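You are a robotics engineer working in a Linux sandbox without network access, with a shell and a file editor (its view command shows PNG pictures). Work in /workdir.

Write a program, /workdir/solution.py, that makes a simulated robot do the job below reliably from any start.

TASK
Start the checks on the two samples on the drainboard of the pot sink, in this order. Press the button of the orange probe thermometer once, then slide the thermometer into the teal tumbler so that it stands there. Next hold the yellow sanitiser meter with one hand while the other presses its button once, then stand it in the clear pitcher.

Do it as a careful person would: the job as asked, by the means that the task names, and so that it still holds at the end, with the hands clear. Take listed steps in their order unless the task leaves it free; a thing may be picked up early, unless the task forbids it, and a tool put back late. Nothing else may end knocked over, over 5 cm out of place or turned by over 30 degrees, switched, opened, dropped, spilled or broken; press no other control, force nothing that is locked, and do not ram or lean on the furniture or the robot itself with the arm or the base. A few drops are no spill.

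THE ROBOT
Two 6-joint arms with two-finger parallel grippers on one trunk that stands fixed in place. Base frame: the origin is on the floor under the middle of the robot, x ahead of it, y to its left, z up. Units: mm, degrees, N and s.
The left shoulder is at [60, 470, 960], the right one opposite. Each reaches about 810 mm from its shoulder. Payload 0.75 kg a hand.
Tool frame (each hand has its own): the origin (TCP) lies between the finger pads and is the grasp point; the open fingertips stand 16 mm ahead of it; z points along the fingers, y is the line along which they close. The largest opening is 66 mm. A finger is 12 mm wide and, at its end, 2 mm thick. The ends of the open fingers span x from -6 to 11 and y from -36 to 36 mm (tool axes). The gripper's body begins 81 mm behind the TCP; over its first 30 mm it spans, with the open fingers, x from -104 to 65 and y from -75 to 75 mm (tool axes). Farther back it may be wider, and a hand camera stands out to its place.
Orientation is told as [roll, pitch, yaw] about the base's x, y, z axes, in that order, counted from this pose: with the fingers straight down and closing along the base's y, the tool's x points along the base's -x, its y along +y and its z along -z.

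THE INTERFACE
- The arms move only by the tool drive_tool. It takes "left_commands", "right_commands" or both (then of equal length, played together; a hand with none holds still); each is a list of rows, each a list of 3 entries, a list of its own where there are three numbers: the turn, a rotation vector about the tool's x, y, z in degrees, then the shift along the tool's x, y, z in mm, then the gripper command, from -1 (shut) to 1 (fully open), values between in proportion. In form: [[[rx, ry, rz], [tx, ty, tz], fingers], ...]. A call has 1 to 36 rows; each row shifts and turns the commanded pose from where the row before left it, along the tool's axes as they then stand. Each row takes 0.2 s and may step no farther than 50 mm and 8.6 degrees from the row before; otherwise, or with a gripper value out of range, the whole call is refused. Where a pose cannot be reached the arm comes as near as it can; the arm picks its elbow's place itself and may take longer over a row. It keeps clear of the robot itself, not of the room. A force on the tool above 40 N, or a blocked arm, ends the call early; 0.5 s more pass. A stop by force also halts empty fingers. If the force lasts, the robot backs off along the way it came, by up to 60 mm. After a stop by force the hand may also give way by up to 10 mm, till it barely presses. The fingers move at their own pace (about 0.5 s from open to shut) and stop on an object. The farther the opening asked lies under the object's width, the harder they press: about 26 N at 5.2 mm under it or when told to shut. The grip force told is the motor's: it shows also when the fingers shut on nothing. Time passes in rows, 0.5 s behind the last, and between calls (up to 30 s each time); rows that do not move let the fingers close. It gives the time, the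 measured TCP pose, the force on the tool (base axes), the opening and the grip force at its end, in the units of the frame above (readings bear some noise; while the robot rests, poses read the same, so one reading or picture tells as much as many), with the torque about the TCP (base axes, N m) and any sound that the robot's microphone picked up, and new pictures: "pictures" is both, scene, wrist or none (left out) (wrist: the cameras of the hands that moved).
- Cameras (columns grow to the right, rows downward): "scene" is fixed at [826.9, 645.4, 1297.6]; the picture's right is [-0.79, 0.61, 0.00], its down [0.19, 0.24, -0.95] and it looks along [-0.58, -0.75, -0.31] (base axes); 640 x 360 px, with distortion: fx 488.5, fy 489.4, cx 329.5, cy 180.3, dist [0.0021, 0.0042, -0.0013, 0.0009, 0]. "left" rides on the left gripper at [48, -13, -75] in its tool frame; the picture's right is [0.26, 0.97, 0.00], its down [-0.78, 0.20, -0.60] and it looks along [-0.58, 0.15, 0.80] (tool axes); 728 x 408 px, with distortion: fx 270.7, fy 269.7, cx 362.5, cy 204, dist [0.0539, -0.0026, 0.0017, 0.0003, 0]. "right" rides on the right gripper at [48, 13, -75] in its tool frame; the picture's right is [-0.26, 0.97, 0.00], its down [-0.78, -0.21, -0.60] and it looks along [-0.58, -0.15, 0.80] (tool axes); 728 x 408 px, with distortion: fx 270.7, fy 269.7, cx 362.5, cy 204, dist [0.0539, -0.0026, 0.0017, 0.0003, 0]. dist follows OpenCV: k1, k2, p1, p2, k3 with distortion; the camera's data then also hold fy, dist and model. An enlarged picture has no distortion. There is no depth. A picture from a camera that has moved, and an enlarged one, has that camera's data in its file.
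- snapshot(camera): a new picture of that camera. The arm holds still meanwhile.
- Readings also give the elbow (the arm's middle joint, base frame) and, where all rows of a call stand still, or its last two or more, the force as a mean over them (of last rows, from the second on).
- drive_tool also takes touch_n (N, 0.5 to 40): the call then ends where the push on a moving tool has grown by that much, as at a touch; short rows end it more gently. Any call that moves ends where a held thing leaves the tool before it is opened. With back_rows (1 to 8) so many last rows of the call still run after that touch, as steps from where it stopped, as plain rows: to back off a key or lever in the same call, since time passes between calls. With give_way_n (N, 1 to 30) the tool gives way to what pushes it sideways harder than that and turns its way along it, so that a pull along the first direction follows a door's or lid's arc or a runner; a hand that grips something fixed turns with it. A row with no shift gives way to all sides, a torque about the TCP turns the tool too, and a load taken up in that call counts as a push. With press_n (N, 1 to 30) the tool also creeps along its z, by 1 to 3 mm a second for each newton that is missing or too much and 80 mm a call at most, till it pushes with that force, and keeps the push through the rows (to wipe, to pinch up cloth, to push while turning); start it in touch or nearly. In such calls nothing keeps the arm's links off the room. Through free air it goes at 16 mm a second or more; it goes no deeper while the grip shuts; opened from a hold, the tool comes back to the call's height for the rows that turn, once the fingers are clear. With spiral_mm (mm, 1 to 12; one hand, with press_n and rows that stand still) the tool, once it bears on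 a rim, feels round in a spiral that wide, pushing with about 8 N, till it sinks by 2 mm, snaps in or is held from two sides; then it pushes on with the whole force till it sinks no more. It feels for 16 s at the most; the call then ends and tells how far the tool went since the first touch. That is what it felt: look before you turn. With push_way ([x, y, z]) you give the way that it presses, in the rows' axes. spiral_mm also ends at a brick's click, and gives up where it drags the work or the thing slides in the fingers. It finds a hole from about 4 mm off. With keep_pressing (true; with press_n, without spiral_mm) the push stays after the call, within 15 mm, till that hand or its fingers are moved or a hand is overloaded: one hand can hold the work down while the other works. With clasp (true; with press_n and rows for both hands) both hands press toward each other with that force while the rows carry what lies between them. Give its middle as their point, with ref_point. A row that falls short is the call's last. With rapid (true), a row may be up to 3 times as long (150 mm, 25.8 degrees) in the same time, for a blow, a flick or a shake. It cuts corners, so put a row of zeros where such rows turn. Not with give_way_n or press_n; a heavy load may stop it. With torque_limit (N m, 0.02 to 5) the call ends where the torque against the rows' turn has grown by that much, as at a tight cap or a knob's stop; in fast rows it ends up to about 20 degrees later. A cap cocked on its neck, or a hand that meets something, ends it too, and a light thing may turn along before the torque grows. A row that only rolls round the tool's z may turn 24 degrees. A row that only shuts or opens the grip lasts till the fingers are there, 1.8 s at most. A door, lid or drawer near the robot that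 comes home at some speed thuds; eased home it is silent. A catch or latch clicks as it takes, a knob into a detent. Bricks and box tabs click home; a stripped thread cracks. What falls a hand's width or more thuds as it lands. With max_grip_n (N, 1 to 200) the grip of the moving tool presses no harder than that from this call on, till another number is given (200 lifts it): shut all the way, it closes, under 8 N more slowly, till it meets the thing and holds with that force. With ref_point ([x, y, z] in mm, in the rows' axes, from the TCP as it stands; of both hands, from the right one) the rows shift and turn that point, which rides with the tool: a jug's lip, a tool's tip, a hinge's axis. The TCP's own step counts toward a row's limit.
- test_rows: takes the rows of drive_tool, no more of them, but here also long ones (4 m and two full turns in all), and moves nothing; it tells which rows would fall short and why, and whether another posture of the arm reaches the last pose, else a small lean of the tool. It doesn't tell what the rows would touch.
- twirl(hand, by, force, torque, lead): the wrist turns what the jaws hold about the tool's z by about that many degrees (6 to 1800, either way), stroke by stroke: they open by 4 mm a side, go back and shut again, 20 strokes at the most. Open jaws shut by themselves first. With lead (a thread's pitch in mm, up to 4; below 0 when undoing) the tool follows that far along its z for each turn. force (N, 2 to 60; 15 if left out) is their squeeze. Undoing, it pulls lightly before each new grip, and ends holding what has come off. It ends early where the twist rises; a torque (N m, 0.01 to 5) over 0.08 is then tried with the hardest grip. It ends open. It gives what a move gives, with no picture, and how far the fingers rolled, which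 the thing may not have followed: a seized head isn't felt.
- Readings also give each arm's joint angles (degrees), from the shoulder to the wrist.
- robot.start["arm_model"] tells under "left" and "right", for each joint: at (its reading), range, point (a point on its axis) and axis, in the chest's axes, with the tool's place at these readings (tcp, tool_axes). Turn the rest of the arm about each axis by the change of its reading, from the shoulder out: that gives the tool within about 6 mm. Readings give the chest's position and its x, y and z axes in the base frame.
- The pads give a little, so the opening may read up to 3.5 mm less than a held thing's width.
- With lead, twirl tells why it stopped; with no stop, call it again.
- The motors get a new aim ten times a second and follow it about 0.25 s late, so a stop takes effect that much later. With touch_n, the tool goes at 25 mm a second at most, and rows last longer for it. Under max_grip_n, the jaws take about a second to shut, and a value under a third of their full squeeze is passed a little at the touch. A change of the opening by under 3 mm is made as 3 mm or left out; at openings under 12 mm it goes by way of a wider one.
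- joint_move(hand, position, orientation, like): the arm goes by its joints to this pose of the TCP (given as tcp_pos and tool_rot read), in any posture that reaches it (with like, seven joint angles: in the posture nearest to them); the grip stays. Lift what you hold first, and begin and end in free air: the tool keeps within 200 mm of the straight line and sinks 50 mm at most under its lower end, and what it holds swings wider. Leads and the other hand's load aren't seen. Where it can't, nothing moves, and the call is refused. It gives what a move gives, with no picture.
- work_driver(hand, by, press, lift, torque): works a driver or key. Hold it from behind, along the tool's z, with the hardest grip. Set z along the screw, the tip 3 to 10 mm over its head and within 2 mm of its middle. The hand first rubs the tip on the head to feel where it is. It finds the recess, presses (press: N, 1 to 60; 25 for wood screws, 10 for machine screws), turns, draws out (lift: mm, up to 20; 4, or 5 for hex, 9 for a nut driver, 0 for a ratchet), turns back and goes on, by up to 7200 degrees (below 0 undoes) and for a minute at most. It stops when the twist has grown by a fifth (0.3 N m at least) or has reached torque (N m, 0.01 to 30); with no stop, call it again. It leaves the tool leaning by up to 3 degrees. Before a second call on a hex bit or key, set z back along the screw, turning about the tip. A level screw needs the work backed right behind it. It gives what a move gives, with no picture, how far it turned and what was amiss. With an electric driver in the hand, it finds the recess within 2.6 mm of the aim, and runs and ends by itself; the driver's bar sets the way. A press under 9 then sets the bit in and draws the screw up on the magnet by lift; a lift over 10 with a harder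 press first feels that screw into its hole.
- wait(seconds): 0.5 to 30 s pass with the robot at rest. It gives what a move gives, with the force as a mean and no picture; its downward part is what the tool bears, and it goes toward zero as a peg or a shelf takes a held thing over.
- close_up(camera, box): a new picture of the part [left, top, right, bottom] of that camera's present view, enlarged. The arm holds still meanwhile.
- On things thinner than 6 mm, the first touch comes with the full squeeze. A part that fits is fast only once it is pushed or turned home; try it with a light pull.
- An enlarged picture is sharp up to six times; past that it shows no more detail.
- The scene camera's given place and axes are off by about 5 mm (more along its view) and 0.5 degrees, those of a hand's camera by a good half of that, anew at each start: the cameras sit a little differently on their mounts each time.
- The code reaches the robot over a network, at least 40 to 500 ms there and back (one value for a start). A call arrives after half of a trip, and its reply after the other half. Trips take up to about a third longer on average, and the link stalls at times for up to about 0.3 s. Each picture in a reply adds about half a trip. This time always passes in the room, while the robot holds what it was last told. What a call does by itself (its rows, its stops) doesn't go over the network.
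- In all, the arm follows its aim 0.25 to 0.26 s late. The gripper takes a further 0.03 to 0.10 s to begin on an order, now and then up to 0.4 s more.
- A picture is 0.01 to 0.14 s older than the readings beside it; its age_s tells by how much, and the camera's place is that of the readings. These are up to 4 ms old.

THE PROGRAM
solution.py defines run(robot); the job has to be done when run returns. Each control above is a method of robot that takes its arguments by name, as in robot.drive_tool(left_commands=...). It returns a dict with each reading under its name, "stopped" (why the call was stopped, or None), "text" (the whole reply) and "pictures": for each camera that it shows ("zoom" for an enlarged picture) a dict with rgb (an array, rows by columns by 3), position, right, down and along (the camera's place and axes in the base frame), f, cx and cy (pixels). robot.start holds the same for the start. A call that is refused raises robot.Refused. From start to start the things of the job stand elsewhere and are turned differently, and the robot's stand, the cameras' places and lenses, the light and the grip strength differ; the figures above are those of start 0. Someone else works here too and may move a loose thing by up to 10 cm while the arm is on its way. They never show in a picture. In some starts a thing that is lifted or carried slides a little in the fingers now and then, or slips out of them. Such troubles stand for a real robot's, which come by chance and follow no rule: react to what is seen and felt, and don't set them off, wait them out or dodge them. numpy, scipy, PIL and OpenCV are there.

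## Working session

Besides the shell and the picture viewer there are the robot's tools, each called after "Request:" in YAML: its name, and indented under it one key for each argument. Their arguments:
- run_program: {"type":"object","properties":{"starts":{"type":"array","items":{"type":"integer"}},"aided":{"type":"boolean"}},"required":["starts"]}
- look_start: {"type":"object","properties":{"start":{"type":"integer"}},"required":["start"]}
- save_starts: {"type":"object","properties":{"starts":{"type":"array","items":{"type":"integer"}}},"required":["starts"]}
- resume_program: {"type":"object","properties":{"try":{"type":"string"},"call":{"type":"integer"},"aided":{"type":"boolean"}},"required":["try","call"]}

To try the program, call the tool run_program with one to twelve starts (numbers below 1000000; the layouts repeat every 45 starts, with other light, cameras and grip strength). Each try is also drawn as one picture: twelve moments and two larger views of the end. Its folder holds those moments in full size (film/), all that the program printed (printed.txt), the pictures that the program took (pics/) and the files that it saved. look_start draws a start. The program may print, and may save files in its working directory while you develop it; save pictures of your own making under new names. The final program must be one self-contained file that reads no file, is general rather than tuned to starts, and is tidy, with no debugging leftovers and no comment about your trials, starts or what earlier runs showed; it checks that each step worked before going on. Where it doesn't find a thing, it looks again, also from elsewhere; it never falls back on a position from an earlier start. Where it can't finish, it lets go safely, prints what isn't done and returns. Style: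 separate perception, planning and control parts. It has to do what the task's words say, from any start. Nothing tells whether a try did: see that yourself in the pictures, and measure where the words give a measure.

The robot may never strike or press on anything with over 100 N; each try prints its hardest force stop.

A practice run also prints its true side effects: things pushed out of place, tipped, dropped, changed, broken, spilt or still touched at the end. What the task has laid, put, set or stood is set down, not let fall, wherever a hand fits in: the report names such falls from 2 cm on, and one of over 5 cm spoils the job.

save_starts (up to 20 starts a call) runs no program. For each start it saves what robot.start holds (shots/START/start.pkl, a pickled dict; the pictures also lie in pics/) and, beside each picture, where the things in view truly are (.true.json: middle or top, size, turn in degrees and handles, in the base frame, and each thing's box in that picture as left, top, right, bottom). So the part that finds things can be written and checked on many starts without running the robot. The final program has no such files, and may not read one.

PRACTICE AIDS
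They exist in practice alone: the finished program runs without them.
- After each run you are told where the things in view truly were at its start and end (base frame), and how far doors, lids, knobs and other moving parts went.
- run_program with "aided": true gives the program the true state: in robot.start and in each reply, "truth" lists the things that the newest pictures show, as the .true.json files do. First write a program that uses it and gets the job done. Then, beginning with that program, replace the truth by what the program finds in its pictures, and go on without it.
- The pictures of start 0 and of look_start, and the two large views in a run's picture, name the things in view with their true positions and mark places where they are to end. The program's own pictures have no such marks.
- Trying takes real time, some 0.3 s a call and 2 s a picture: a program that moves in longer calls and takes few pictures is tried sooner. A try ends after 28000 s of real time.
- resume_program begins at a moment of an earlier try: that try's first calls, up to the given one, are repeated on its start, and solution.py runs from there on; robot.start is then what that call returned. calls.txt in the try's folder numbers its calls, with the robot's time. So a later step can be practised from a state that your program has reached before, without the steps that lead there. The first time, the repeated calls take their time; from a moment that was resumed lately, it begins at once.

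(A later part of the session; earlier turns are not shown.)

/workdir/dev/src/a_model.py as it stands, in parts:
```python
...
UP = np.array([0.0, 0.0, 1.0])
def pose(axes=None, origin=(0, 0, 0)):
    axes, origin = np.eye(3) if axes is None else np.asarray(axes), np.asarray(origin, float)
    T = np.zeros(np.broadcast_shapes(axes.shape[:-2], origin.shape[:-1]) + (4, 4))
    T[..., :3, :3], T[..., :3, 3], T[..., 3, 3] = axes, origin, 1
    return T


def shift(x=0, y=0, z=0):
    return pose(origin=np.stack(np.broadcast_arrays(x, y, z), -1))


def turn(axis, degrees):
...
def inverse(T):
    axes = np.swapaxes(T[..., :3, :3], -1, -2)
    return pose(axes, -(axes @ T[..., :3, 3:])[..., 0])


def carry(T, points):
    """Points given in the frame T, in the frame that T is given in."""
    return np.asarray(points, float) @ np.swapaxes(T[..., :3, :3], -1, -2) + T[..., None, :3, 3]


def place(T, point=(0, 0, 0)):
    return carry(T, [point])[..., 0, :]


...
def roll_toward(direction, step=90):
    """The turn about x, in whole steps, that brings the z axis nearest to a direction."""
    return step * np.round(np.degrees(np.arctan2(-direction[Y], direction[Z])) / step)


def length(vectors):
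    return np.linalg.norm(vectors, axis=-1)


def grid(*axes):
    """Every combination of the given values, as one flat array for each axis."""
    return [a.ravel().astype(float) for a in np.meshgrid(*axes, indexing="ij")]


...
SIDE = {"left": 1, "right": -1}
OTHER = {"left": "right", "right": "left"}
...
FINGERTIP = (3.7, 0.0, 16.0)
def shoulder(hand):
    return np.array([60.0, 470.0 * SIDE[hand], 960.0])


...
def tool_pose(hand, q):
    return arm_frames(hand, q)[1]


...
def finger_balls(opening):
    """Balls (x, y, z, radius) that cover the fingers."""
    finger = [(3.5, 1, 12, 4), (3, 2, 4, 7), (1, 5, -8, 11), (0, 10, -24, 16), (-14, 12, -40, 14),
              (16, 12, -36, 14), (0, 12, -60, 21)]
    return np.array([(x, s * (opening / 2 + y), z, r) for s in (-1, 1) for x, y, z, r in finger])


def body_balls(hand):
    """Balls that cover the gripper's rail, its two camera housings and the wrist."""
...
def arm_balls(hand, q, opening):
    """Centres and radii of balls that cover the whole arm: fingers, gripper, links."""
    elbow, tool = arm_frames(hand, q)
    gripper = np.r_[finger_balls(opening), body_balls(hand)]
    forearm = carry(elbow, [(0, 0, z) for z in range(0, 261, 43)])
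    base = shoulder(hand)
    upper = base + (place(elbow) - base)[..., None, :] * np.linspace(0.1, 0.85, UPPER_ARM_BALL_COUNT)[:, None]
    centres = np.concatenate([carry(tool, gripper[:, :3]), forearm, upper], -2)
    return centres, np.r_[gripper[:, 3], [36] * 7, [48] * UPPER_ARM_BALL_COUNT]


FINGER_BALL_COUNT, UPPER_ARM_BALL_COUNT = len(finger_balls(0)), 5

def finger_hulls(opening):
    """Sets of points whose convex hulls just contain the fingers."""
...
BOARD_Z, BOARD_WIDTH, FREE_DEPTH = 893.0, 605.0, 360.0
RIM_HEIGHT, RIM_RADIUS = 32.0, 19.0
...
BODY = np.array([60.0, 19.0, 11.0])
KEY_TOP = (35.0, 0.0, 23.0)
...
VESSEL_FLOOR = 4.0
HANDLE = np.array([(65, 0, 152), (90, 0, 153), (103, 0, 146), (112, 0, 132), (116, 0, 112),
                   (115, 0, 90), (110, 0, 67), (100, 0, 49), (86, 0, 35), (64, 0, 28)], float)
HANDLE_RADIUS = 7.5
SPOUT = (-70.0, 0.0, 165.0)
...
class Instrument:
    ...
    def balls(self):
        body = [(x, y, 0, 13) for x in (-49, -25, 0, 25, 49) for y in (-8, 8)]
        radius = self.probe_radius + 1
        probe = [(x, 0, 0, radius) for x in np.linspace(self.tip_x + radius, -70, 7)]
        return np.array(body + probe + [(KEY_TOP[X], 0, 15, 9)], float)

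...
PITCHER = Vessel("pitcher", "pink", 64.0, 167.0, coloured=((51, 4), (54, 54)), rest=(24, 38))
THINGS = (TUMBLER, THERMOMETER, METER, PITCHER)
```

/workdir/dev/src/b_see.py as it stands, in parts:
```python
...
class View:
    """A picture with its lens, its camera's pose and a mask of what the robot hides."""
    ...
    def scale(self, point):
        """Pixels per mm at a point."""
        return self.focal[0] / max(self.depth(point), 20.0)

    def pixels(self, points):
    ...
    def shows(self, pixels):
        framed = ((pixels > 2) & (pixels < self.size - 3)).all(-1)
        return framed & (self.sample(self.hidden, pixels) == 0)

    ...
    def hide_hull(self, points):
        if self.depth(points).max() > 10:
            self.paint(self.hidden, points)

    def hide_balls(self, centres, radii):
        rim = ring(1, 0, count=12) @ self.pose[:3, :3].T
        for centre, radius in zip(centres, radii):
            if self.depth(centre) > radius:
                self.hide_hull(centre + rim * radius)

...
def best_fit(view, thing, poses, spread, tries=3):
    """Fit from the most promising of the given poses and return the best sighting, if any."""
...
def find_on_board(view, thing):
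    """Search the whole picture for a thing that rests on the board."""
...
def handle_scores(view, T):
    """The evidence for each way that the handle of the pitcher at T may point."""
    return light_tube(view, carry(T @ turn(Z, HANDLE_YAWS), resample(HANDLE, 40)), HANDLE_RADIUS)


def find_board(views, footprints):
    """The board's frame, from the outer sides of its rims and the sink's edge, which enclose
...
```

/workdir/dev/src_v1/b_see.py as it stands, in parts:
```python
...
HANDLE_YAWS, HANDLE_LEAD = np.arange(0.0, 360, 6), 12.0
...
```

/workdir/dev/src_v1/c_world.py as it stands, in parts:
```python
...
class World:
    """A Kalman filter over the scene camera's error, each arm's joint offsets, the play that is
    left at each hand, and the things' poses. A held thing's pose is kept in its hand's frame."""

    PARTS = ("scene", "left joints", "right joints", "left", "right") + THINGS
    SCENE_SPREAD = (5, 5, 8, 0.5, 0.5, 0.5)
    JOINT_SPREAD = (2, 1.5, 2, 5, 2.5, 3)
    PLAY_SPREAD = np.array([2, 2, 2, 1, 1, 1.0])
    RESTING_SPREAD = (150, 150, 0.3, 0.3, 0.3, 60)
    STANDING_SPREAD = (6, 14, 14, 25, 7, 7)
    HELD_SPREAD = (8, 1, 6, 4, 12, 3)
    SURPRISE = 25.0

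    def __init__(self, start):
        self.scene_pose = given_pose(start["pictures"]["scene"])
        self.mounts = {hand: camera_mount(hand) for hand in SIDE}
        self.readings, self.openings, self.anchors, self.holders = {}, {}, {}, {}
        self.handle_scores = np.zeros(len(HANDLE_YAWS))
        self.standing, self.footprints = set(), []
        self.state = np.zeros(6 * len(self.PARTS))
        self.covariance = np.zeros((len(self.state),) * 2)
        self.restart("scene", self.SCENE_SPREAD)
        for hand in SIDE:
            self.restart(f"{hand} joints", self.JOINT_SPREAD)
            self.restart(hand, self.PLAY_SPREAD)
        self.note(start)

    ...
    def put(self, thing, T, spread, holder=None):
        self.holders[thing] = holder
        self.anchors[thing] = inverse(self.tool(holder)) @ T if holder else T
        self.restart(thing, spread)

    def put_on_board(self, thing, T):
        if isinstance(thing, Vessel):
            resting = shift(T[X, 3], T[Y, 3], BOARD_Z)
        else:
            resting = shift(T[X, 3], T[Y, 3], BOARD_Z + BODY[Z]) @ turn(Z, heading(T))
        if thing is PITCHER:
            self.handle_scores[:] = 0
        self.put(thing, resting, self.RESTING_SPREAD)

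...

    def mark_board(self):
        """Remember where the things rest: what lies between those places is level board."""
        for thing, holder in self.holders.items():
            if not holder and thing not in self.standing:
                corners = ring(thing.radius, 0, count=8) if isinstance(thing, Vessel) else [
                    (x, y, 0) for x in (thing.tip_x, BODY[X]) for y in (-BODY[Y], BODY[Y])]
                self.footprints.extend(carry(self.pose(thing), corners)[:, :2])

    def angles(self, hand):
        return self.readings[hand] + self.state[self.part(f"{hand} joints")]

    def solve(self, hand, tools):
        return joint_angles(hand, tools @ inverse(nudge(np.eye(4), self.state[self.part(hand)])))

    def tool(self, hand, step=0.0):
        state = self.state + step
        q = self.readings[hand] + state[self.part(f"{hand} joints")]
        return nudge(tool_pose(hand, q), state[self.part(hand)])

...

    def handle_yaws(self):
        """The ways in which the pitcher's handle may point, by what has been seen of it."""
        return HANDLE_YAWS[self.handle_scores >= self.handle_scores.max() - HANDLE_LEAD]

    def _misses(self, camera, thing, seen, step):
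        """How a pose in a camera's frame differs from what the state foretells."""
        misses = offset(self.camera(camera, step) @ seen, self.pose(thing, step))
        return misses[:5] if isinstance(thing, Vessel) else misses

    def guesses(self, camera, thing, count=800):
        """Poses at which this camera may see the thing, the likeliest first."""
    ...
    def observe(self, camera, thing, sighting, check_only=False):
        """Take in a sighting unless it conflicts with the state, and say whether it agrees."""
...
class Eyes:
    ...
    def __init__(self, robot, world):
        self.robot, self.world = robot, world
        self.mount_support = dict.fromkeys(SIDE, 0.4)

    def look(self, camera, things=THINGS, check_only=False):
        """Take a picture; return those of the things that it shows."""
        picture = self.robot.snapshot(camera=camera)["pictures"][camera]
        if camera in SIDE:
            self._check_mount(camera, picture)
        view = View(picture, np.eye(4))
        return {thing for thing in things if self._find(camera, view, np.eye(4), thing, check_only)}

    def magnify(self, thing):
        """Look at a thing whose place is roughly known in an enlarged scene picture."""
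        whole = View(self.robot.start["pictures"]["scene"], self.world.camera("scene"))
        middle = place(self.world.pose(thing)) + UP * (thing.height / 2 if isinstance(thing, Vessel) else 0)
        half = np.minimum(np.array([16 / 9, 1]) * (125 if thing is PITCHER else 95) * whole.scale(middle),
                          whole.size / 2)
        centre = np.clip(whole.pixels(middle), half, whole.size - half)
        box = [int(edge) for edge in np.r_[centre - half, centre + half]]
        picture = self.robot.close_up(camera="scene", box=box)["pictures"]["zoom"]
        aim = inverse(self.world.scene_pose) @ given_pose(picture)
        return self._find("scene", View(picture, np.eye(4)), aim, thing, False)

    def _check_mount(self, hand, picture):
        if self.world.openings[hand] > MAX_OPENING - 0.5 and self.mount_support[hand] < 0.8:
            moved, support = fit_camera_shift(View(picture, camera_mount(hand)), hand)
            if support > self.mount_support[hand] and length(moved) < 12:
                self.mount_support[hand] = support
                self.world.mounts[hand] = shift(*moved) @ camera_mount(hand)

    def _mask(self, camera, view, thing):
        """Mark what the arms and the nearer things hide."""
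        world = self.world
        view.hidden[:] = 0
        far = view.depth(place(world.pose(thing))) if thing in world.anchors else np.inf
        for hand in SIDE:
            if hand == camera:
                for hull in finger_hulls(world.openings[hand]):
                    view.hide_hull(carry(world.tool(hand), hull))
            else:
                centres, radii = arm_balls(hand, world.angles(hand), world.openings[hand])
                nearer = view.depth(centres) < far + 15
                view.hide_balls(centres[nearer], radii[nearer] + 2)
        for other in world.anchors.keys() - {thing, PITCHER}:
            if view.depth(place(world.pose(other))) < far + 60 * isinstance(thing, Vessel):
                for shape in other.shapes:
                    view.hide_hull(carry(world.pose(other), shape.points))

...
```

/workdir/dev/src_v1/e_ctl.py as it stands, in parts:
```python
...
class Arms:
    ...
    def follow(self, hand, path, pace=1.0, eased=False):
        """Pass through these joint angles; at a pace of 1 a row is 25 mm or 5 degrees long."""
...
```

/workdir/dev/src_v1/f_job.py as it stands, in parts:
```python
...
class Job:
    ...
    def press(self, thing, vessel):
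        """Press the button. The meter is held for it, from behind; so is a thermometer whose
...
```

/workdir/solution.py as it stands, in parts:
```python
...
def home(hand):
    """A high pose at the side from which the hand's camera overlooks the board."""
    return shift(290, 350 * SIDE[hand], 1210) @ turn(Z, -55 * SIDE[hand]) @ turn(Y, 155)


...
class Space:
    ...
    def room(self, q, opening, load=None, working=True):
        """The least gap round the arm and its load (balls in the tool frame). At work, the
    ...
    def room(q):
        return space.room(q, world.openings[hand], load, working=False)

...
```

```bash
cd /workdir; python3 - <<'E'
import re
p='/workdir/dev/src/c_world.py'; s=open(p).read()
s=s.replace('''        self.standing, self.footprints = set(), []
''','''        self.standing, self.doubted = set(), set()
        self.board, self.free_depth = shift(250, 450, BOARD_Z), FREE_DEPTH
''')
s=s.replace('''    STANDING_SPREAD =''','''    LAID_SPREAD = (8, 8, 0.3, 0.3, 0.3, 6)
    STANDING_SPREAD =''')
s=s.replace("def put_on_board(self, thing, T):","def put_on_board(self, thing, T, spread=RESTING_SPREAD):").replace("self.put(thing, resting, self.RESTING_SPREAD)","self.put(thing, resting, spread)\n        self.standing.discard(thing)")
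a=s.index("    def mark_board"); b=s.index("    def angles")
s=s[:a]+'''    def missing(self):
        return [thing for thing in THINGS if thing not in self.anchors or thing in self.doubted]

    def inset(self, points):
        """How far points lie inside the board's rims and the sink's edge."""
        x, y, _ = np.moveaxis(carry(inverse(self.board), points), -1, 0)
        return np.min([x, -y, y + BOARD_WIDTH], 0)

'''+s[b:]
a=s.index("    def handle_yaws"); b=s.index("    def _misses")
s=s[:a]+'''    def handle_yaws(self, lead):
        """The ways in which the pitcher's handle may point: those within lead of the likeliest."""
        return HANDLE_YAWS[self.handle_scores >= self.handle_scores.max() - lead]

'''+s[b:]
a=s.index("    def look(self"); b=s.index("    def _check_mount")
s=s[:a]+'''    def look(self, camera, things=THINGS, check_only=False):
        """Take a picture; return those of the things that it shows."""
        picture = self.pictures[camera] = self.robot.snapshot(camera=camera)["pictures"][camera]
        if camera in SIDE:
            self._check_mount(camera, picture)
        view = View(picture, np.eye(4))
        return {thing for thing in things if self._find(camera, view, thing, check_only)}

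    def magnify(self, thing):
        """Look at a thing whose place is roughly known in an enlarged scene picture."""
        whole = View(self.pictures["scene"], self.world.camera("scene"))
        middle = place(self.world.pose(thing)) + UP * (thing.height / 2 if isinstance(thing, Vessel) else 0)
        half = np.minimum(np.array([16 / 9, 1]) * (125 if thing is PITCHER else 95) * whole.scale(middle),
                          whole.size / 2)
        centre = np.clip(whole.pixels(middle), half, whole.size - half)
        box = [int(edge) for edge in np.r_[centre - half, centre + half]]
        picture = self.robot.close_up(camera="scene", box=box)["pictures"]["zoom"]
        return self._find("scene", View(picture, np.eye(4)), thing, False)

    def overlook(self):
        """Look with all three cameras, and find the board round the things."""
        world = self.world
        for camera in ("left", "right", "scene"):
            self.look(camera)
        views = [self._view(camera, View(picture, np.eye(4))) for camera, picture in self.pictures.items()]
        footprints = np.concatenate([carry(world.pose(thing), thing.footprint) for thing in THINGS])
        world.board = find_board(views, footprints)
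        world.free_depth = max(FREE_DEPTH, carry(inverse(world.board), footprints)[:, X].max() + 60)

'''+s[b:]
s=s.replace('''        self.mount_support = dict''','''        self.pictures = {}
        self.mount_support = dict''')
a=s.index("    def _mask(self")
s=s[:a]+'''    def _view(self, camera, view, thing=None):
        """Place the view, and mark in it what the arms and the things in front of this one hide."""
        world = self.world
        view.pose, view.hidden[:] = world.camera(camera), 0
        far = view.depth(place(world.pose(thing))) if thing in world.anchors else np.inf
        for hand in SIDE:
            if hand == camera:
                for hull in finger_hulls(world.openings[hand]):
                    view.hide_hull(carry(world.tool(hand), hull))
            else:
                centres, radii = arm_balls(hand, world.angles(hand), world.openings[hand])
                nearer = view.depth(centres) < far + 15
                view.hide_balls(centres[nearer], radii[nearer] + 2)
        for other in world.anchors.keys() - {thing, PITCHER}:
            if view.depth(place(world.pose(other))) < far + 60 * isinstance(thing, Vessel):
                for shape in other.shapes:
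                    view.hide_hull(carry(world.pose(other), shape.points))
        return view

    def _find(self, camera, view, thing, check_only):
        """Fit the thing where it is expected. If it isn't there, find where it has gone."""
        world, sighting, fresh = self.world, None, not check_only
        self._view(camera, view, thing)
        if thing in world.anchors:
            spread = self.FIT_SPREAD * ((1, 1, 1, 0.4, 0.4, 0.05) if isinstance(thing, Vessel) else 1)
            sighting = best_fit(view, thing, world.guesses(camera, thing), spread)
        if not (sighting and world.observe(camera, thing, sighting, check_only)):
            fresh = True
            if not self._find_anew(camera, view, thing, sighting):
                return False
        world.doubted.discard(thing)
        if thing is PITCHER and fresh:
            world.handle_scores += handle_scores(self._view(camera, view, thing), world.pose(thing))
        return True

    def _find_anew(self, camera, view, thing, nearby):
        """Give up a thing's old pose if the picture clearly shows it in another."""
        world, holder = self.world, self.world.holders.get(thing)
        sure = (0.4 if thing is PITCHER else 0.6) * (thing not in world.missing())
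        if nearby and nearby.quality > sure and (holder or thing in world.standing):
            world.put(thing, nearby.pose, world.HELD_SPREAD if holder else world.STANDING_SPREAD, holder)
            return world.observe(camera, thing, nearby)
        if holder:
            return False
        sighting = max(filter(None, (nearby, find_on_board(view, thing))), key=lambda s: s.quality, default=None)
        if not sighting or sighting.quality < sure:
            return False
        trial = deepcopy(world)
        trial.put_on_board(thing, sighting.pose)
        if not trial.observe(camera, thing, sighting):
            return False
        world.put_on_board(thing, sighting.pose)
        return world.observe(camera, thing, sighting)

'''
open(p,'w').write(s)
E
cat > dev/src/d_plan.py <<'E'
# ======================================================================================
# Planning
# ======================================================================================

# Outside the easy range friction grows or the wrist nears its straight position.
JOINT_RANGE = np.array([(-50, 125), (-80, 65), (42, 145), (-158, 158), (15, 115), (-164, 164)]).T
EASY_RANGE = np.array([(-30, 110), (-60, 50), (62, 130), (-120, 120), (32, 100), (-140, 140)]).T
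JOINT_WEIGHTS = np.array([1, 1, 1, 0.5, 0.5, 0.5])
RISE = (0, -11, 5, 0, 0, 0)
CLUTTER_HEIGHT = 112.0
TRAVEL_ROOM = 12.0
CLOSE, OVER_KEY, LIFT, WITHDRAW = 35.0, 12.0, 40.0, 70.0
GRASP_OPENING = 54.0

# The poses of a way to an instrument: well off, just short of it, in contact, and raised.
OFF, NEAR, AT, RAISED = range(4)


class Trouble(Exception):
    """A step could not be planned or did not go as planned. blamed is the hand, if any, whose
    present pose is better not tried again."""

    def __init__(self, message, blamed=None):
        super().__init__(message)
        self.blamed = blamed


def strain(q):
    """A cost for postures near the joints' limits; infinite beyond them."""
    beyond = np.maximum((q - EASY_RANGE[0]) / (JOINT_RANGE[0] - EASY_RANGE[0]),
                        (q - EASY_RANGE[1]) / (JOINT_RANGE[1] - EASY_RANGE[1])).clip(0)
    return np.where((beyond <= 1).all(-1), (beyond ** 2).sum(-1), np.inf)


def tightness(room):
    """A cost for narrow gaps; the obstacles' margins may be used up, but at a high price."""
    return np.where(room > -6, 2 * (1 - room / 18).clip(0) ** 2 - 0.7 * room.clip(None, 0), np.inf)


def ball_gaps(points, balls):
    """The distance from each point to the nearest of the balls."""
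    gaps = cdist(points.reshape(-1, 3), balls[:, :3]) - balls[:, 3]
    return gaps.min(1, initial=np.inf).reshape(points.shape[:-1])


def placed(T, balls, margin=0.0):
    return np.c_[carry(T, balls[:, :3]), balls[:, 3] + margin]


def load_balls(thing, grasp):
    return placed(inverse(grasp), thing.balls)


def partner_margins(count):
    return np.where(np.arange(count) < FINGER_BALL_COUNT, 0, 15)


def lookouts(hand):
    """High poses from which a hand's camera overlooks the board. The first is the hand's home."""
    places = ((290, 350, -55), (300, 120, -20), (420, 330, -90), (300, 330, 0))
    return [shift(x, y * SIDE[hand], 1210) @ turn(Z, yaw * SIDE[hand]) @ turn(Y, 155) for x, y, yaw in places]


class Space:
    """The room that one arm has. Each obstacle is grown by the least gap to be kept from it."""

    def __init__(self, world, hand, skip=None, partner=None):
        """partner: the other arm's joint angles, if that arm is to count as an obstacle."""
        self.world, self.hand = world, hand
        self.cylinders, self.balls = [(0, 0, 70, 3000)], np.array([(*shoulder(OTHER[hand]), 100)])
        self.doubtful = np.zeros((0, 4))
        for thing in world.anchors.keys() - {world.load(hand), skip}:
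            T = world.pose(thing)
            if isinstance(thing, Vessel):
                self.cylinders.append((T[X, 3], T[Y, 3], thing.radius + 8, T[Z, 3] + thing.height + 6))
            else:
                self.add(placed(T, thing.balls, 14 if thing in world.standing else 3))
        if PITCHER in world.anchors:
            self.add(self._handle(0.05))
            self.doubtful = self._handle(0.3)
        if partner is not None:
            centres, radii = arm_balls(OTHER[hand], partner, world.openings[OTHER[hand]])
            self.add(np.c_[centres, radii + partner_margins(len(radii))])

    def _handle(self, lead):
        frames = self.world.pose(PITCHER) @ turn(Z, self.world.handle_yaws(lead))
        points = carry(frames, np.r_[HANDLE[1:-1], [SPOUT]]).reshape(-1, 3)
        return np.c_[points, np.full(len(points), HANDLE_RADIUS + 9)]

    def add(self, balls):
        self.balls = np.r_[self.balls, balls]

    def _gaps(self, points, radii, low):
        """The gap round each ball. For low balls the board's level top does not count, and a
        doubtful obstacle never blocks."""
        x, y, z = np.moveaxis(carry(inverse(self.world.board), points), -1, 0)
        aside = np.where((x > 0) & (y < 0), np.minimum(x, -y), np.hypot(x.clip(None, 0), y.clip(0)))
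        gaps = [np.where(low, np.inf, z - 8), np.hypot(aside, (z - RIM_HEIGHT).clip(0)) - RIM_RADIUS - 2,
                np.maximum(self.world.free_depth - x, z - CLUTTER_HEIGHT), ball_gaps(points, self.balls),
                np.maximum(ball_gaps(points, self.doubtful), radii)]
        for cx, cy, radius, top in self.cylinders:
            out, up = length(points[..., :2] - (cx, cy)) - radius, points[..., Z] - top
            gaps.append(np.hypot(out.clip(0), up.clip(0)) + np.maximum(out, up).clip(None, 0))
        return np.min(gaps, 0) - radii

    def gaps(self, q, opening, load=None, working=True):
        """The gaps round the balls of the arm and of its load (given in the tool frame). At
        work, the fingers and the load may come down to the board."""
        centres, radii = arm_balls(self.hand, q, opening)
        gaps = self._gaps(centres, radii, working & (np.arange(len(radii)) < FINGER_BALL_COUNT))
        if load is None:
            return gaps
        carried = carry(tool_pose(self.hand, q), load[:, :3])
        return np.concatenate([gaps, self._gaps(carried, load[:, 3], working)], -1)

    def reach(self, tools):
        """Joint angles and strain for sequences of tool poses that the arm is to pass through."""
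        q = self.world.solve(self.hand, tools)
        smooth = (abs(np.diff(q, axis=-2)) < 50).all((-1, -2))
        return q, np.where(smooth, strain(q).max(-1), np.inf)

    def effort(self, tools):
        """A cost for the way from the arm's present posture to each tool pose."""
        moves = self.world.solve(self.hand, tools) - self.world.angles(self.hand)
        return np.nan_to_num(length(moves * JOINT_WEIGHTS) / 120)

    def costs(self, tools, opening, load=None):
        """The cost of each sequence of tool poses."""
        q, costs = self.reach(tools)
        able = np.isfinite(costs)
        if able.any():
            costs[able] += tightness(self.gaps(q[able], opening, load).min((-1, -2)))
        return costs

    def best(self, tools, preferences, opening, load=None):
        """The cost and index of the best sequence; obstacles are checked only as far as needed."""
        bounds = self.reach(tools)[1] + preferences
        order, best = np.argsort(bounds), (np.inf, 0)
        for batch in np.split(order, range(32, len(order), 32)):
            if not bounds[batch[0]] < best[0]:
                break
            costs = self.costs(tools[batch], opening, load) + preferences[batch]
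            best = min(best, (costs.min(), batch[costs.argmin()]))
        return best


def plan_travel(world, hand, goal):
    """Joint angles to pass through on a free way to the goal angles. If it can be done, a held
    instrument stays over the board."""
    space, thing = Space(world, hand, partner=world.angles(OTHER[hand])), world.load(hand)
    load = load_balls(thing, world.grasp(thing)) if thing else None
    ends, random = np.array([world.angles(hand), goal]), np.random.default_rng(0)

    def gaps(q):
        return space.gaps(q, world.openings[hand], load, working=False)

    def gaps_over_board(q):
        return np.c_[gaps(q), world.inset(place(tool_pose(hand, q) @ inverse(world.grasp(thing)))) - 40]

    searches = [(gaps_over_board, 12), (gaps_over_board, 25)] if thing else [(gaps, 12)]
    for measure, scatter in searches + [(gaps, 25), (gaps, 45)]:
        nodes = ends[0] + random.uniform(-0.5, 1.5, (300, 1)).clip(0, 1) * (ends[1] - ends[0])
        nodes += scatter * (random.normal(size=nodes.shape) * (0.8, 0.6, 0.8, 1, 1, 1) + (0, -1, 0, 0, 0, 0))
        route = free_route(ends, nodes[np.isfinite(strain(nodes))], measure)
        if route is not None:
            return route
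    raise Trouble(f"no free way for the {hand} hand", hand)


def free_route(ends, nodes, gaps):
    """The shortest route between two postures over the given ones, or None. Near its ends the
    gaps may be as narrow as they are there."""
    end_gaps = gaps(ends)

    def free(a, b):
        q = np.linspace(a, b, int(abs(b - a).max() / 2) + 2)
        needed = (end_gaps - 2 + 0.3 * cdist(q, ends)[..., None]).min(1)
        return (gaps(q) >= np.minimum(needed, TRAVEL_ROOM)).all()

    nodes = np.r_[ends, nodes[gaps(nodes).min(-1) > TRAVEL_ROOM + 5][:100]]
    steps, checked = cdist(nodes * JOINT_WEIGHTS, nodes * JOINT_WEIGHTS) + 10, set()
    for _ in range(300):
        before = dijkstra(steps, indices=1, return_predecessors=True)[1]
        if before[0] < 0:
            break
        route = [0]
        while route[-1] != 1:
            route.append(before[route[-1]])
        for a, b in zip(route, route[1:]):
            if (a, b) not in checked and not free(nodes[a], nodes[b]):
                steps[a, b] = steps[b, a] = np.inf
                break
            checked.add((a, b))
        else:
            return nodes[route[1:]]
    return None


# --- Ways to touch an instrument ---

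@dataclass
class Contacts:
    """Ways for a hand to come at an instrument, in its frame, with their costs for each hand."""
    ways: np.ndarray
    costs: dict
    opening: float


def ways_to(tools, up=UP, over=0.0, lift=LIFT):
    """The ways to these tool poses. They come in along the fingers, raised by over."""
    return np.stack([pose(origin=(over + 40) * up) @ tools @ shift(z=-45),
                     pose(origin=over * up) @ tools @ shift(z=-CLOSE),
                     tools, pose(origin=lift * up) @ tools], -3)


def presses():
    """The shut fingers' ways to the button; their lowest corner comes down on its middle."""
    tilt, lean, spin = grid((0, 15, 30, 43, 55), range(0, 360, 15), range(0, 360, 20))
    tilt, lean, spin = (a[(tilt > 0) | (lean == 0)] for a in (tilt, lean, spin))
    tools = turn(Z, lean) @ turn(Y, tilt) @ turn(Z, spin) @ turn(X, 180)
    lowest = FINGERTIP + np.tanh(-4 * tools[:, Z, :3]) * (4.5, 1.5, 0)
    ways = ways_to(shift(*KEY_TOP) @ tools @ pose(origin=-lowest), over=OVER_KEY, lift=OVER_KEY)
    return Contacts(ways, dict.fromkeys(SIDE, (tilt / 40) ** 2), 0.0)


def astride(tilt, flip, lean):
    """Tool poses whose fingertips stand astride the origin, across the x axis. A tilt above zero
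    puts the hand toward +x, a lean to one side. Without a flip its camera looks toward -x."""
    return turn(X, lean) @ turn(Y, tilt) @ turn(Z, flip) @ turn(X, 180) @ shift(*np.negative(FINGERTIP))


def grasp_poses(along, tilt, flip, lean=0.0):
    """Grasps across an instrument's body, as deep as the board lets the fingertips go."""
    rise = 6 * abs(np.sin(np.radians(tilt))) + (GRASP_OPENING / 2 * abs(np.sin(np.radians(lean))) - 3).clip(0)
    return shift(along, 0, 4.5 - BODY[Z] + rise) @ astride(tilt, flip, lean)


def pinches(thing, T):
    """Ways to pinch the probe of an instrument that lies at T, to drag it by."""
    along, tilt, flip, lean = grid((-110, -135, -160), range(-40, 41, 20), (0, 180), (0, -15, 15, -27, 27, -38, 38))
    tools = shift(along) @ turn(X, roll_toward(T[Z], 1) + lean) @ shift(z=-4) @ astride(tilt, flip, 0)
    costs = ((along + 110) / 70) ** 2 + (tilt / 50) ** 2 + (lean / 28) ** 2 * thing.probe_radius / 2
    return Contacts(ways_to(tools, T[Z, :3], lift=0), dict.fromkeys(SIDE, costs), 2 * thing.probe_radius + 17)


def insertions(thing, vessel):
    """Ways into a vessel, as the instrument's poses in the vessel's frame, and their costs.
    Each ends leaning close to the rim, toward the button's side or away from it."""
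    facing, side, first_lean = grid(range(0, 360, 15), (-1, 1), (0, -15, -30, -45))
    share = np.linspace(0, 1, 5)
    last_lean = side * np.degrees(np.arctan2(sum(vessel.rest), vessel.height - VESSEL_FLOOR))
    lean = first_lean[:, None] + np.outer(last_lean - first_lean, share)
    tip = shift(np.outer(side * vessel.rest[0], share), 0,
                np.linspace(vessel.height + 30, VESSEL_FLOOR + 2, len(share)))
    poses = turn(Z, facing)[:, None] @ tip @ turn(Y, -90 - lean) @ shift(-thing.tip_x)
    return poses, ((last_lean - first_lean) / 35) ** 2


def grasp_roll(grasp):
    """From which of its faces an instrument is held, as a turn about its x from the button's."""
    return roll_toward(-grasp[:3, Z])


class Planner:
    """Chooses hands, grasps and poses from what the world holds. All choices are made by cost;
    an infinite one stands for what can't be done."""

    ALONG, TILT, FLIP = grid((-42, -25, -8, 10, 28, 44), range(-50, 51, 10), (0, 180))
    GRASPS = grasp_poses(ALONG, TILT, FLIP)
    GRASP_COSTS = ((ALONG + 5) / 50) ** 2 + (TILT / 45) ** 2
    PRESSES = presses()

    def __init__(self, world):
        self.world = world
        self.shunned = []

    def shun(self, hand):
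        """Keep away from the hand's present pose in later choices."""
        self.shunned.append((hand, self.world.tool(hand)))

    def _dislike(self, hand, tools):
        costs = np.zeros(len(tools))
        for other, T in self.shunned:
            cosine = (np.einsum("nij,ij->n", tools[:, :3, :3], T[:3, :3]) - 1) / 2
            costs += 3 * (other == hand) * (cosine > 0.93) * (length(place(tools) - place(T)) < 110)
        return costs

    def _upper_face(self, thing):
        held = self.world.holders[thing]
        return grasp_roll(self.world.grasp(thing)) if held else roll_toward(self.world.pose(thing)[Z])

    # --- What a grasp is good for ---

    def insertion(self, thing, vessel, hand, grasp):
        """The cost of the best way into the vessel with this grasp, and its poses."""
        world, space = self.world, Space(self.world, hand, thing)
        poses, costs = insertions(thing, vessel)
        poses = poses @ turn(X, -grasp_roll(grasp))
        tools = world.pose(vessel) @ poses @ grasp
        costs = costs + self._dislike(hand, tools[:, 0])
        costs += tools[:, 0, Z, X] < 0  # The hand's camera sees the vessel only from the upper side.
        costs += (1 - world.inset(place(world.pose(vessel) @ poses[:, 0])) / 70).clip(0, 2) / 2
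        if world.holders[thing] == hand:
            costs += space.effort(tools[:, 0]) / 2
        tools = np.concatenate([tools, tools[:, -1:] @ shift(z=-WITHDRAW)], 1)
        cost, index = space.best(tools, costs, GRASP_OPENING)
        return cost, poses[index]

    def presses_beside(self, holder, grasp):
        """The presses, with the cost of the room that a hand with this grasp leaves for each."""
        gripper = np.r_[finger_balls(0), body_balls(OTHER[holder])]
        holding = np.r_[finger_balls(2 * BODY[Y]), body_balls(holder)]
        holding = placed(grasp, holding, partner_margins(len(holding)))
        gaps = ball_gaps(carry(self.PRESSES.ways[:, NEAR:AT + 1], gripper[:, :3]), holding) - gripper[:, 3]
        costs = self.PRESSES.costs[OTHER[holder]] + tightness(gaps.min((1, 2)))
        return Contacts(self.PRESSES.ways, {OTHER[holder]: costs}, 0.0)

    def holding_cost(self, hand, grasp):
        """The cost of a grasp for holding an instrument while its button is pressed."""
        lever = place(grasp, FINGERTIP)[X] - KEY_TOP[X]
        return np.sort(self.presses_beside(hand, grasp).costs[OTHER[hand]])[20] + (lever / 35) ** 2

    def prospects(self, thing, outlook):
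        """What each grasp will cost each hand in the next step; outlook tells that for one."""
        grasps = turn(X, self._upper_face(thing)) @ self.GRASPS
        return {hand: np.array([outlook(hand, grasp) if along > -10 else np.inf
                                for along, grasp in zip(self.ALONG, grasps)]) for hand in SIDE}

    def least(self, prospects):
        return min((self.GRASP_COSTS + costs).min() for costs in prospects.values())

    def picks(self, thing, prospects, other_way=np.inf):
        """Grasps on a lying instrument. One that suits the next step badly is still good for
        taking it elsewhere, at the cost other_way. For a long reach the hand may lean a little."""
        index, lean = grid(range(len(self.GRASPS)), (0, -8, 8, -15, 15))
        index, face = index.astype(int), turn(X, self._upper_face(thing))
        ways = face @ ways_to(grasp_poses(self.ALONG[index], self.TILT[index], self.FLIP[index], lean))
        costs = self.GRASP_COSTS[index] + (lean / 10) ** 2
        return Contacts(ways, {hand: costs + prospects[hand][index].clip(None, other_way) for hand in SIDE},
                        GRASP_OPENING)

    # --- Where to go ---

    def choose(self, thing, contacts):
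        """The cost, hand and way of the best contact with the instrument where it now is."""
        world, best = self.world, (np.inf, None, None)
        holder, tools = world.holders[thing], world.pose(thing) @ contacts.ways
        for hand in sorted(contacts.costs.keys() - {holder}):
            space = Space(world, hand, thing, world.angles(holder) if holder else None)
            costs = contacts.costs[hand] + self._dislike(hand, tools[:, NEAR]) + space.effort(tools[:, OFF]) / 4
            cost, index = space.best(tools, costs, contacts.opening)
            if cost < best[0]:
                best = cost, hand, contacts.ways[index]
        return best

    def _stage(self, thing, hand, poses, moves, costs, contacts, kept=False):
        """Of the poses to which a hand can bring an instrument, each by a sequence of moves, the
        index of the best for the contacts that follow. If kept, the hand stays on it meanwhile."""
        world, space = self.world, Space(self.world, hand, thing)
        few = {name: np.argsort(way_costs)[:40] for name, way_costs in contacts.costs.items()}
        outline = carry(poses, thing.footprint)
        depth, present = (carry(inverse(world.board), points)[..., X].max(-1)
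                          for points in (outline, carry(world.pose(thing), thing.footprint)))
        safe = (world.inset(outline).min(-1) > 35) & (depth < max(FREE_DEPTH, present - 20))
        costs = costs + length(place(poses) - place(world.pose(thing))) / 300
        costs += space.effort(moves[:, 0]) + self._dislike(hand, moves[:, -1])
        likely = np.flatnonzero(safe)
        likely = likely[np.argsort(costs[likely] + space.reach(moves[likely])[1])[:2000]]

        def least(name, count):
            tools = poses[likely, None, None] @ contacts.ways[few[name][:count], :AT + 1:AT]
            return (Space(world, name).reach(tools)[1] + contacts.costs[name][few[name][:count]]).min(1)

        ahead = np.min([least(name, 40) for name in few], 0)
        order = np.argsort(costs[likely] + space.reach(moves[likely])[1] + ahead)[:600]
        likely, ahead = likely[order], ahead[order]
        load = load_balls(thing, inverse(poses[0]) @ moves[0, -1])
        costs = costs[likely] + space.costs(moves[likely], max(world.openings[hand], GRASP_OPENING * (not kept)), load)
        best = np.inf, None
        for k in np.argsort(costs + ahead)[:80]:
            if not costs[k] + ahead[k] < best[0]:
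                break
            partner = world.solve(hand, moves[likely[k], -1]) if kept else None
            cost = costs[k] + min(Space(world, name, thing, partner).best(
                poses[likely[k]] @ contacts.ways[ways], contacts.costs[name][ways], contacts.opening)[0]
                for name, ways in few.items())
            if cost < best[0]:
                best = cost, likely[k]
        if best[1] is None:
            raise Trouble(f"the {hand} hand finds no place for the {thing.name}", hand)
        self.last_cost = best[0]
        return best[1]

    def meeting(self, thing):
        """The tool pose at which to hold an instrument, low over the board, for its press."""
        hand, grasp = self.world.holders[thing], self.world.grasp(thing)
        x, y, z, yaw, pitch, roll = grid((100, 160, 220), range(-500, -50, 55), (55, 95, 150),
                                         range(0, 360, 20), (-20, 0, 20), range(-90, 91, 30))
        poses = self.world.board @ shift(x, y, z) @ turn(Z, yaw) @ turn(Y, pitch) @ turn(X, roll)
        costs = z / 100 + (pitch / 40) ** 2 + (roll / 80) ** 2 + 2 * (z < 60) * (pitch != 0)
        moves = (poses @ grasp)[:, None]
        return moves[self._stage(thing, hand, poses, moves, costs, self.presses_beside(hand, grasp), kept=True), 0]

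    def laying(self, thing, contacts):
        """The pose at which to lay a held instrument down for the contacts that follow."""
        hand, grasp = self.world.holders[thing], self.world.grasp(thing)
        face = turn(X, -grasp_roll(grasp))
        height = -min(carry(face, shape.points)[:, Z].min() for shape in thing.shapes)
        x, y, yaw = grid(range(70, 311, 30), range(-550, -50, 30), range(0, 360, 15))
        poses = self.world.board @ shift(x, y, height) @ turn(Z, yaw) @ face
        moves = ways_to(poses @ grasp)[:, (RAISED, OFF, NEAR, AT)]
        return poses[self._stage(thing, hand, poses, moves, np.zeros(len(poses)), contacts)]

    def dragging(self, thing, hand, pinch, contacts):
        """The poses through which to drag a pinched instrument for the contacts that follow."""
        T = self.world.pose(thing)
        pivot = pose(origin=place(T @ pinch, FINGERTIP))
        x, y, yaw = (np.outer(a, np.linspace(0.25, 1, 5))
                     for a in grid(range(-150, 151, 25), range(-150, 151, 25), range(-90, 91, 15)))
        paths = pivot @ shift(x, y) @ turn(Z, yaw) @ inverse(pivot) @ T
        return paths[self._stage(thing, hand, paths[:, -1], paths @ pinch, abs(yaw[:, -1]) / 150, contacts)]

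E
sed -i 's/^UPPER_ARM_BALL_COUNT.*//' dev/src/a_model.py; python3 - <<'E'
p='/workdir/dev/src/a_model.py'; s=open(p).read()
s=s.replace("np.linspace(0.1, 0.85, UPPER_ARM_BALL_COUNT)[:, None]","np.linspace(0.1, 0.85, 5)[:, None]").replace("[48] * UPPER_ARM_BALL_COUNT]","[48] * 5]")
s=s.replace("FINGER_BALL_COUNT, UPPER_ARM_BALL_COUNT = len(finger_balls(0)), 5","FINGER_BALL_COUNT = len(finger_balls(0))")
open(p,'w').write(s)
E
```

```text
(no output)
```

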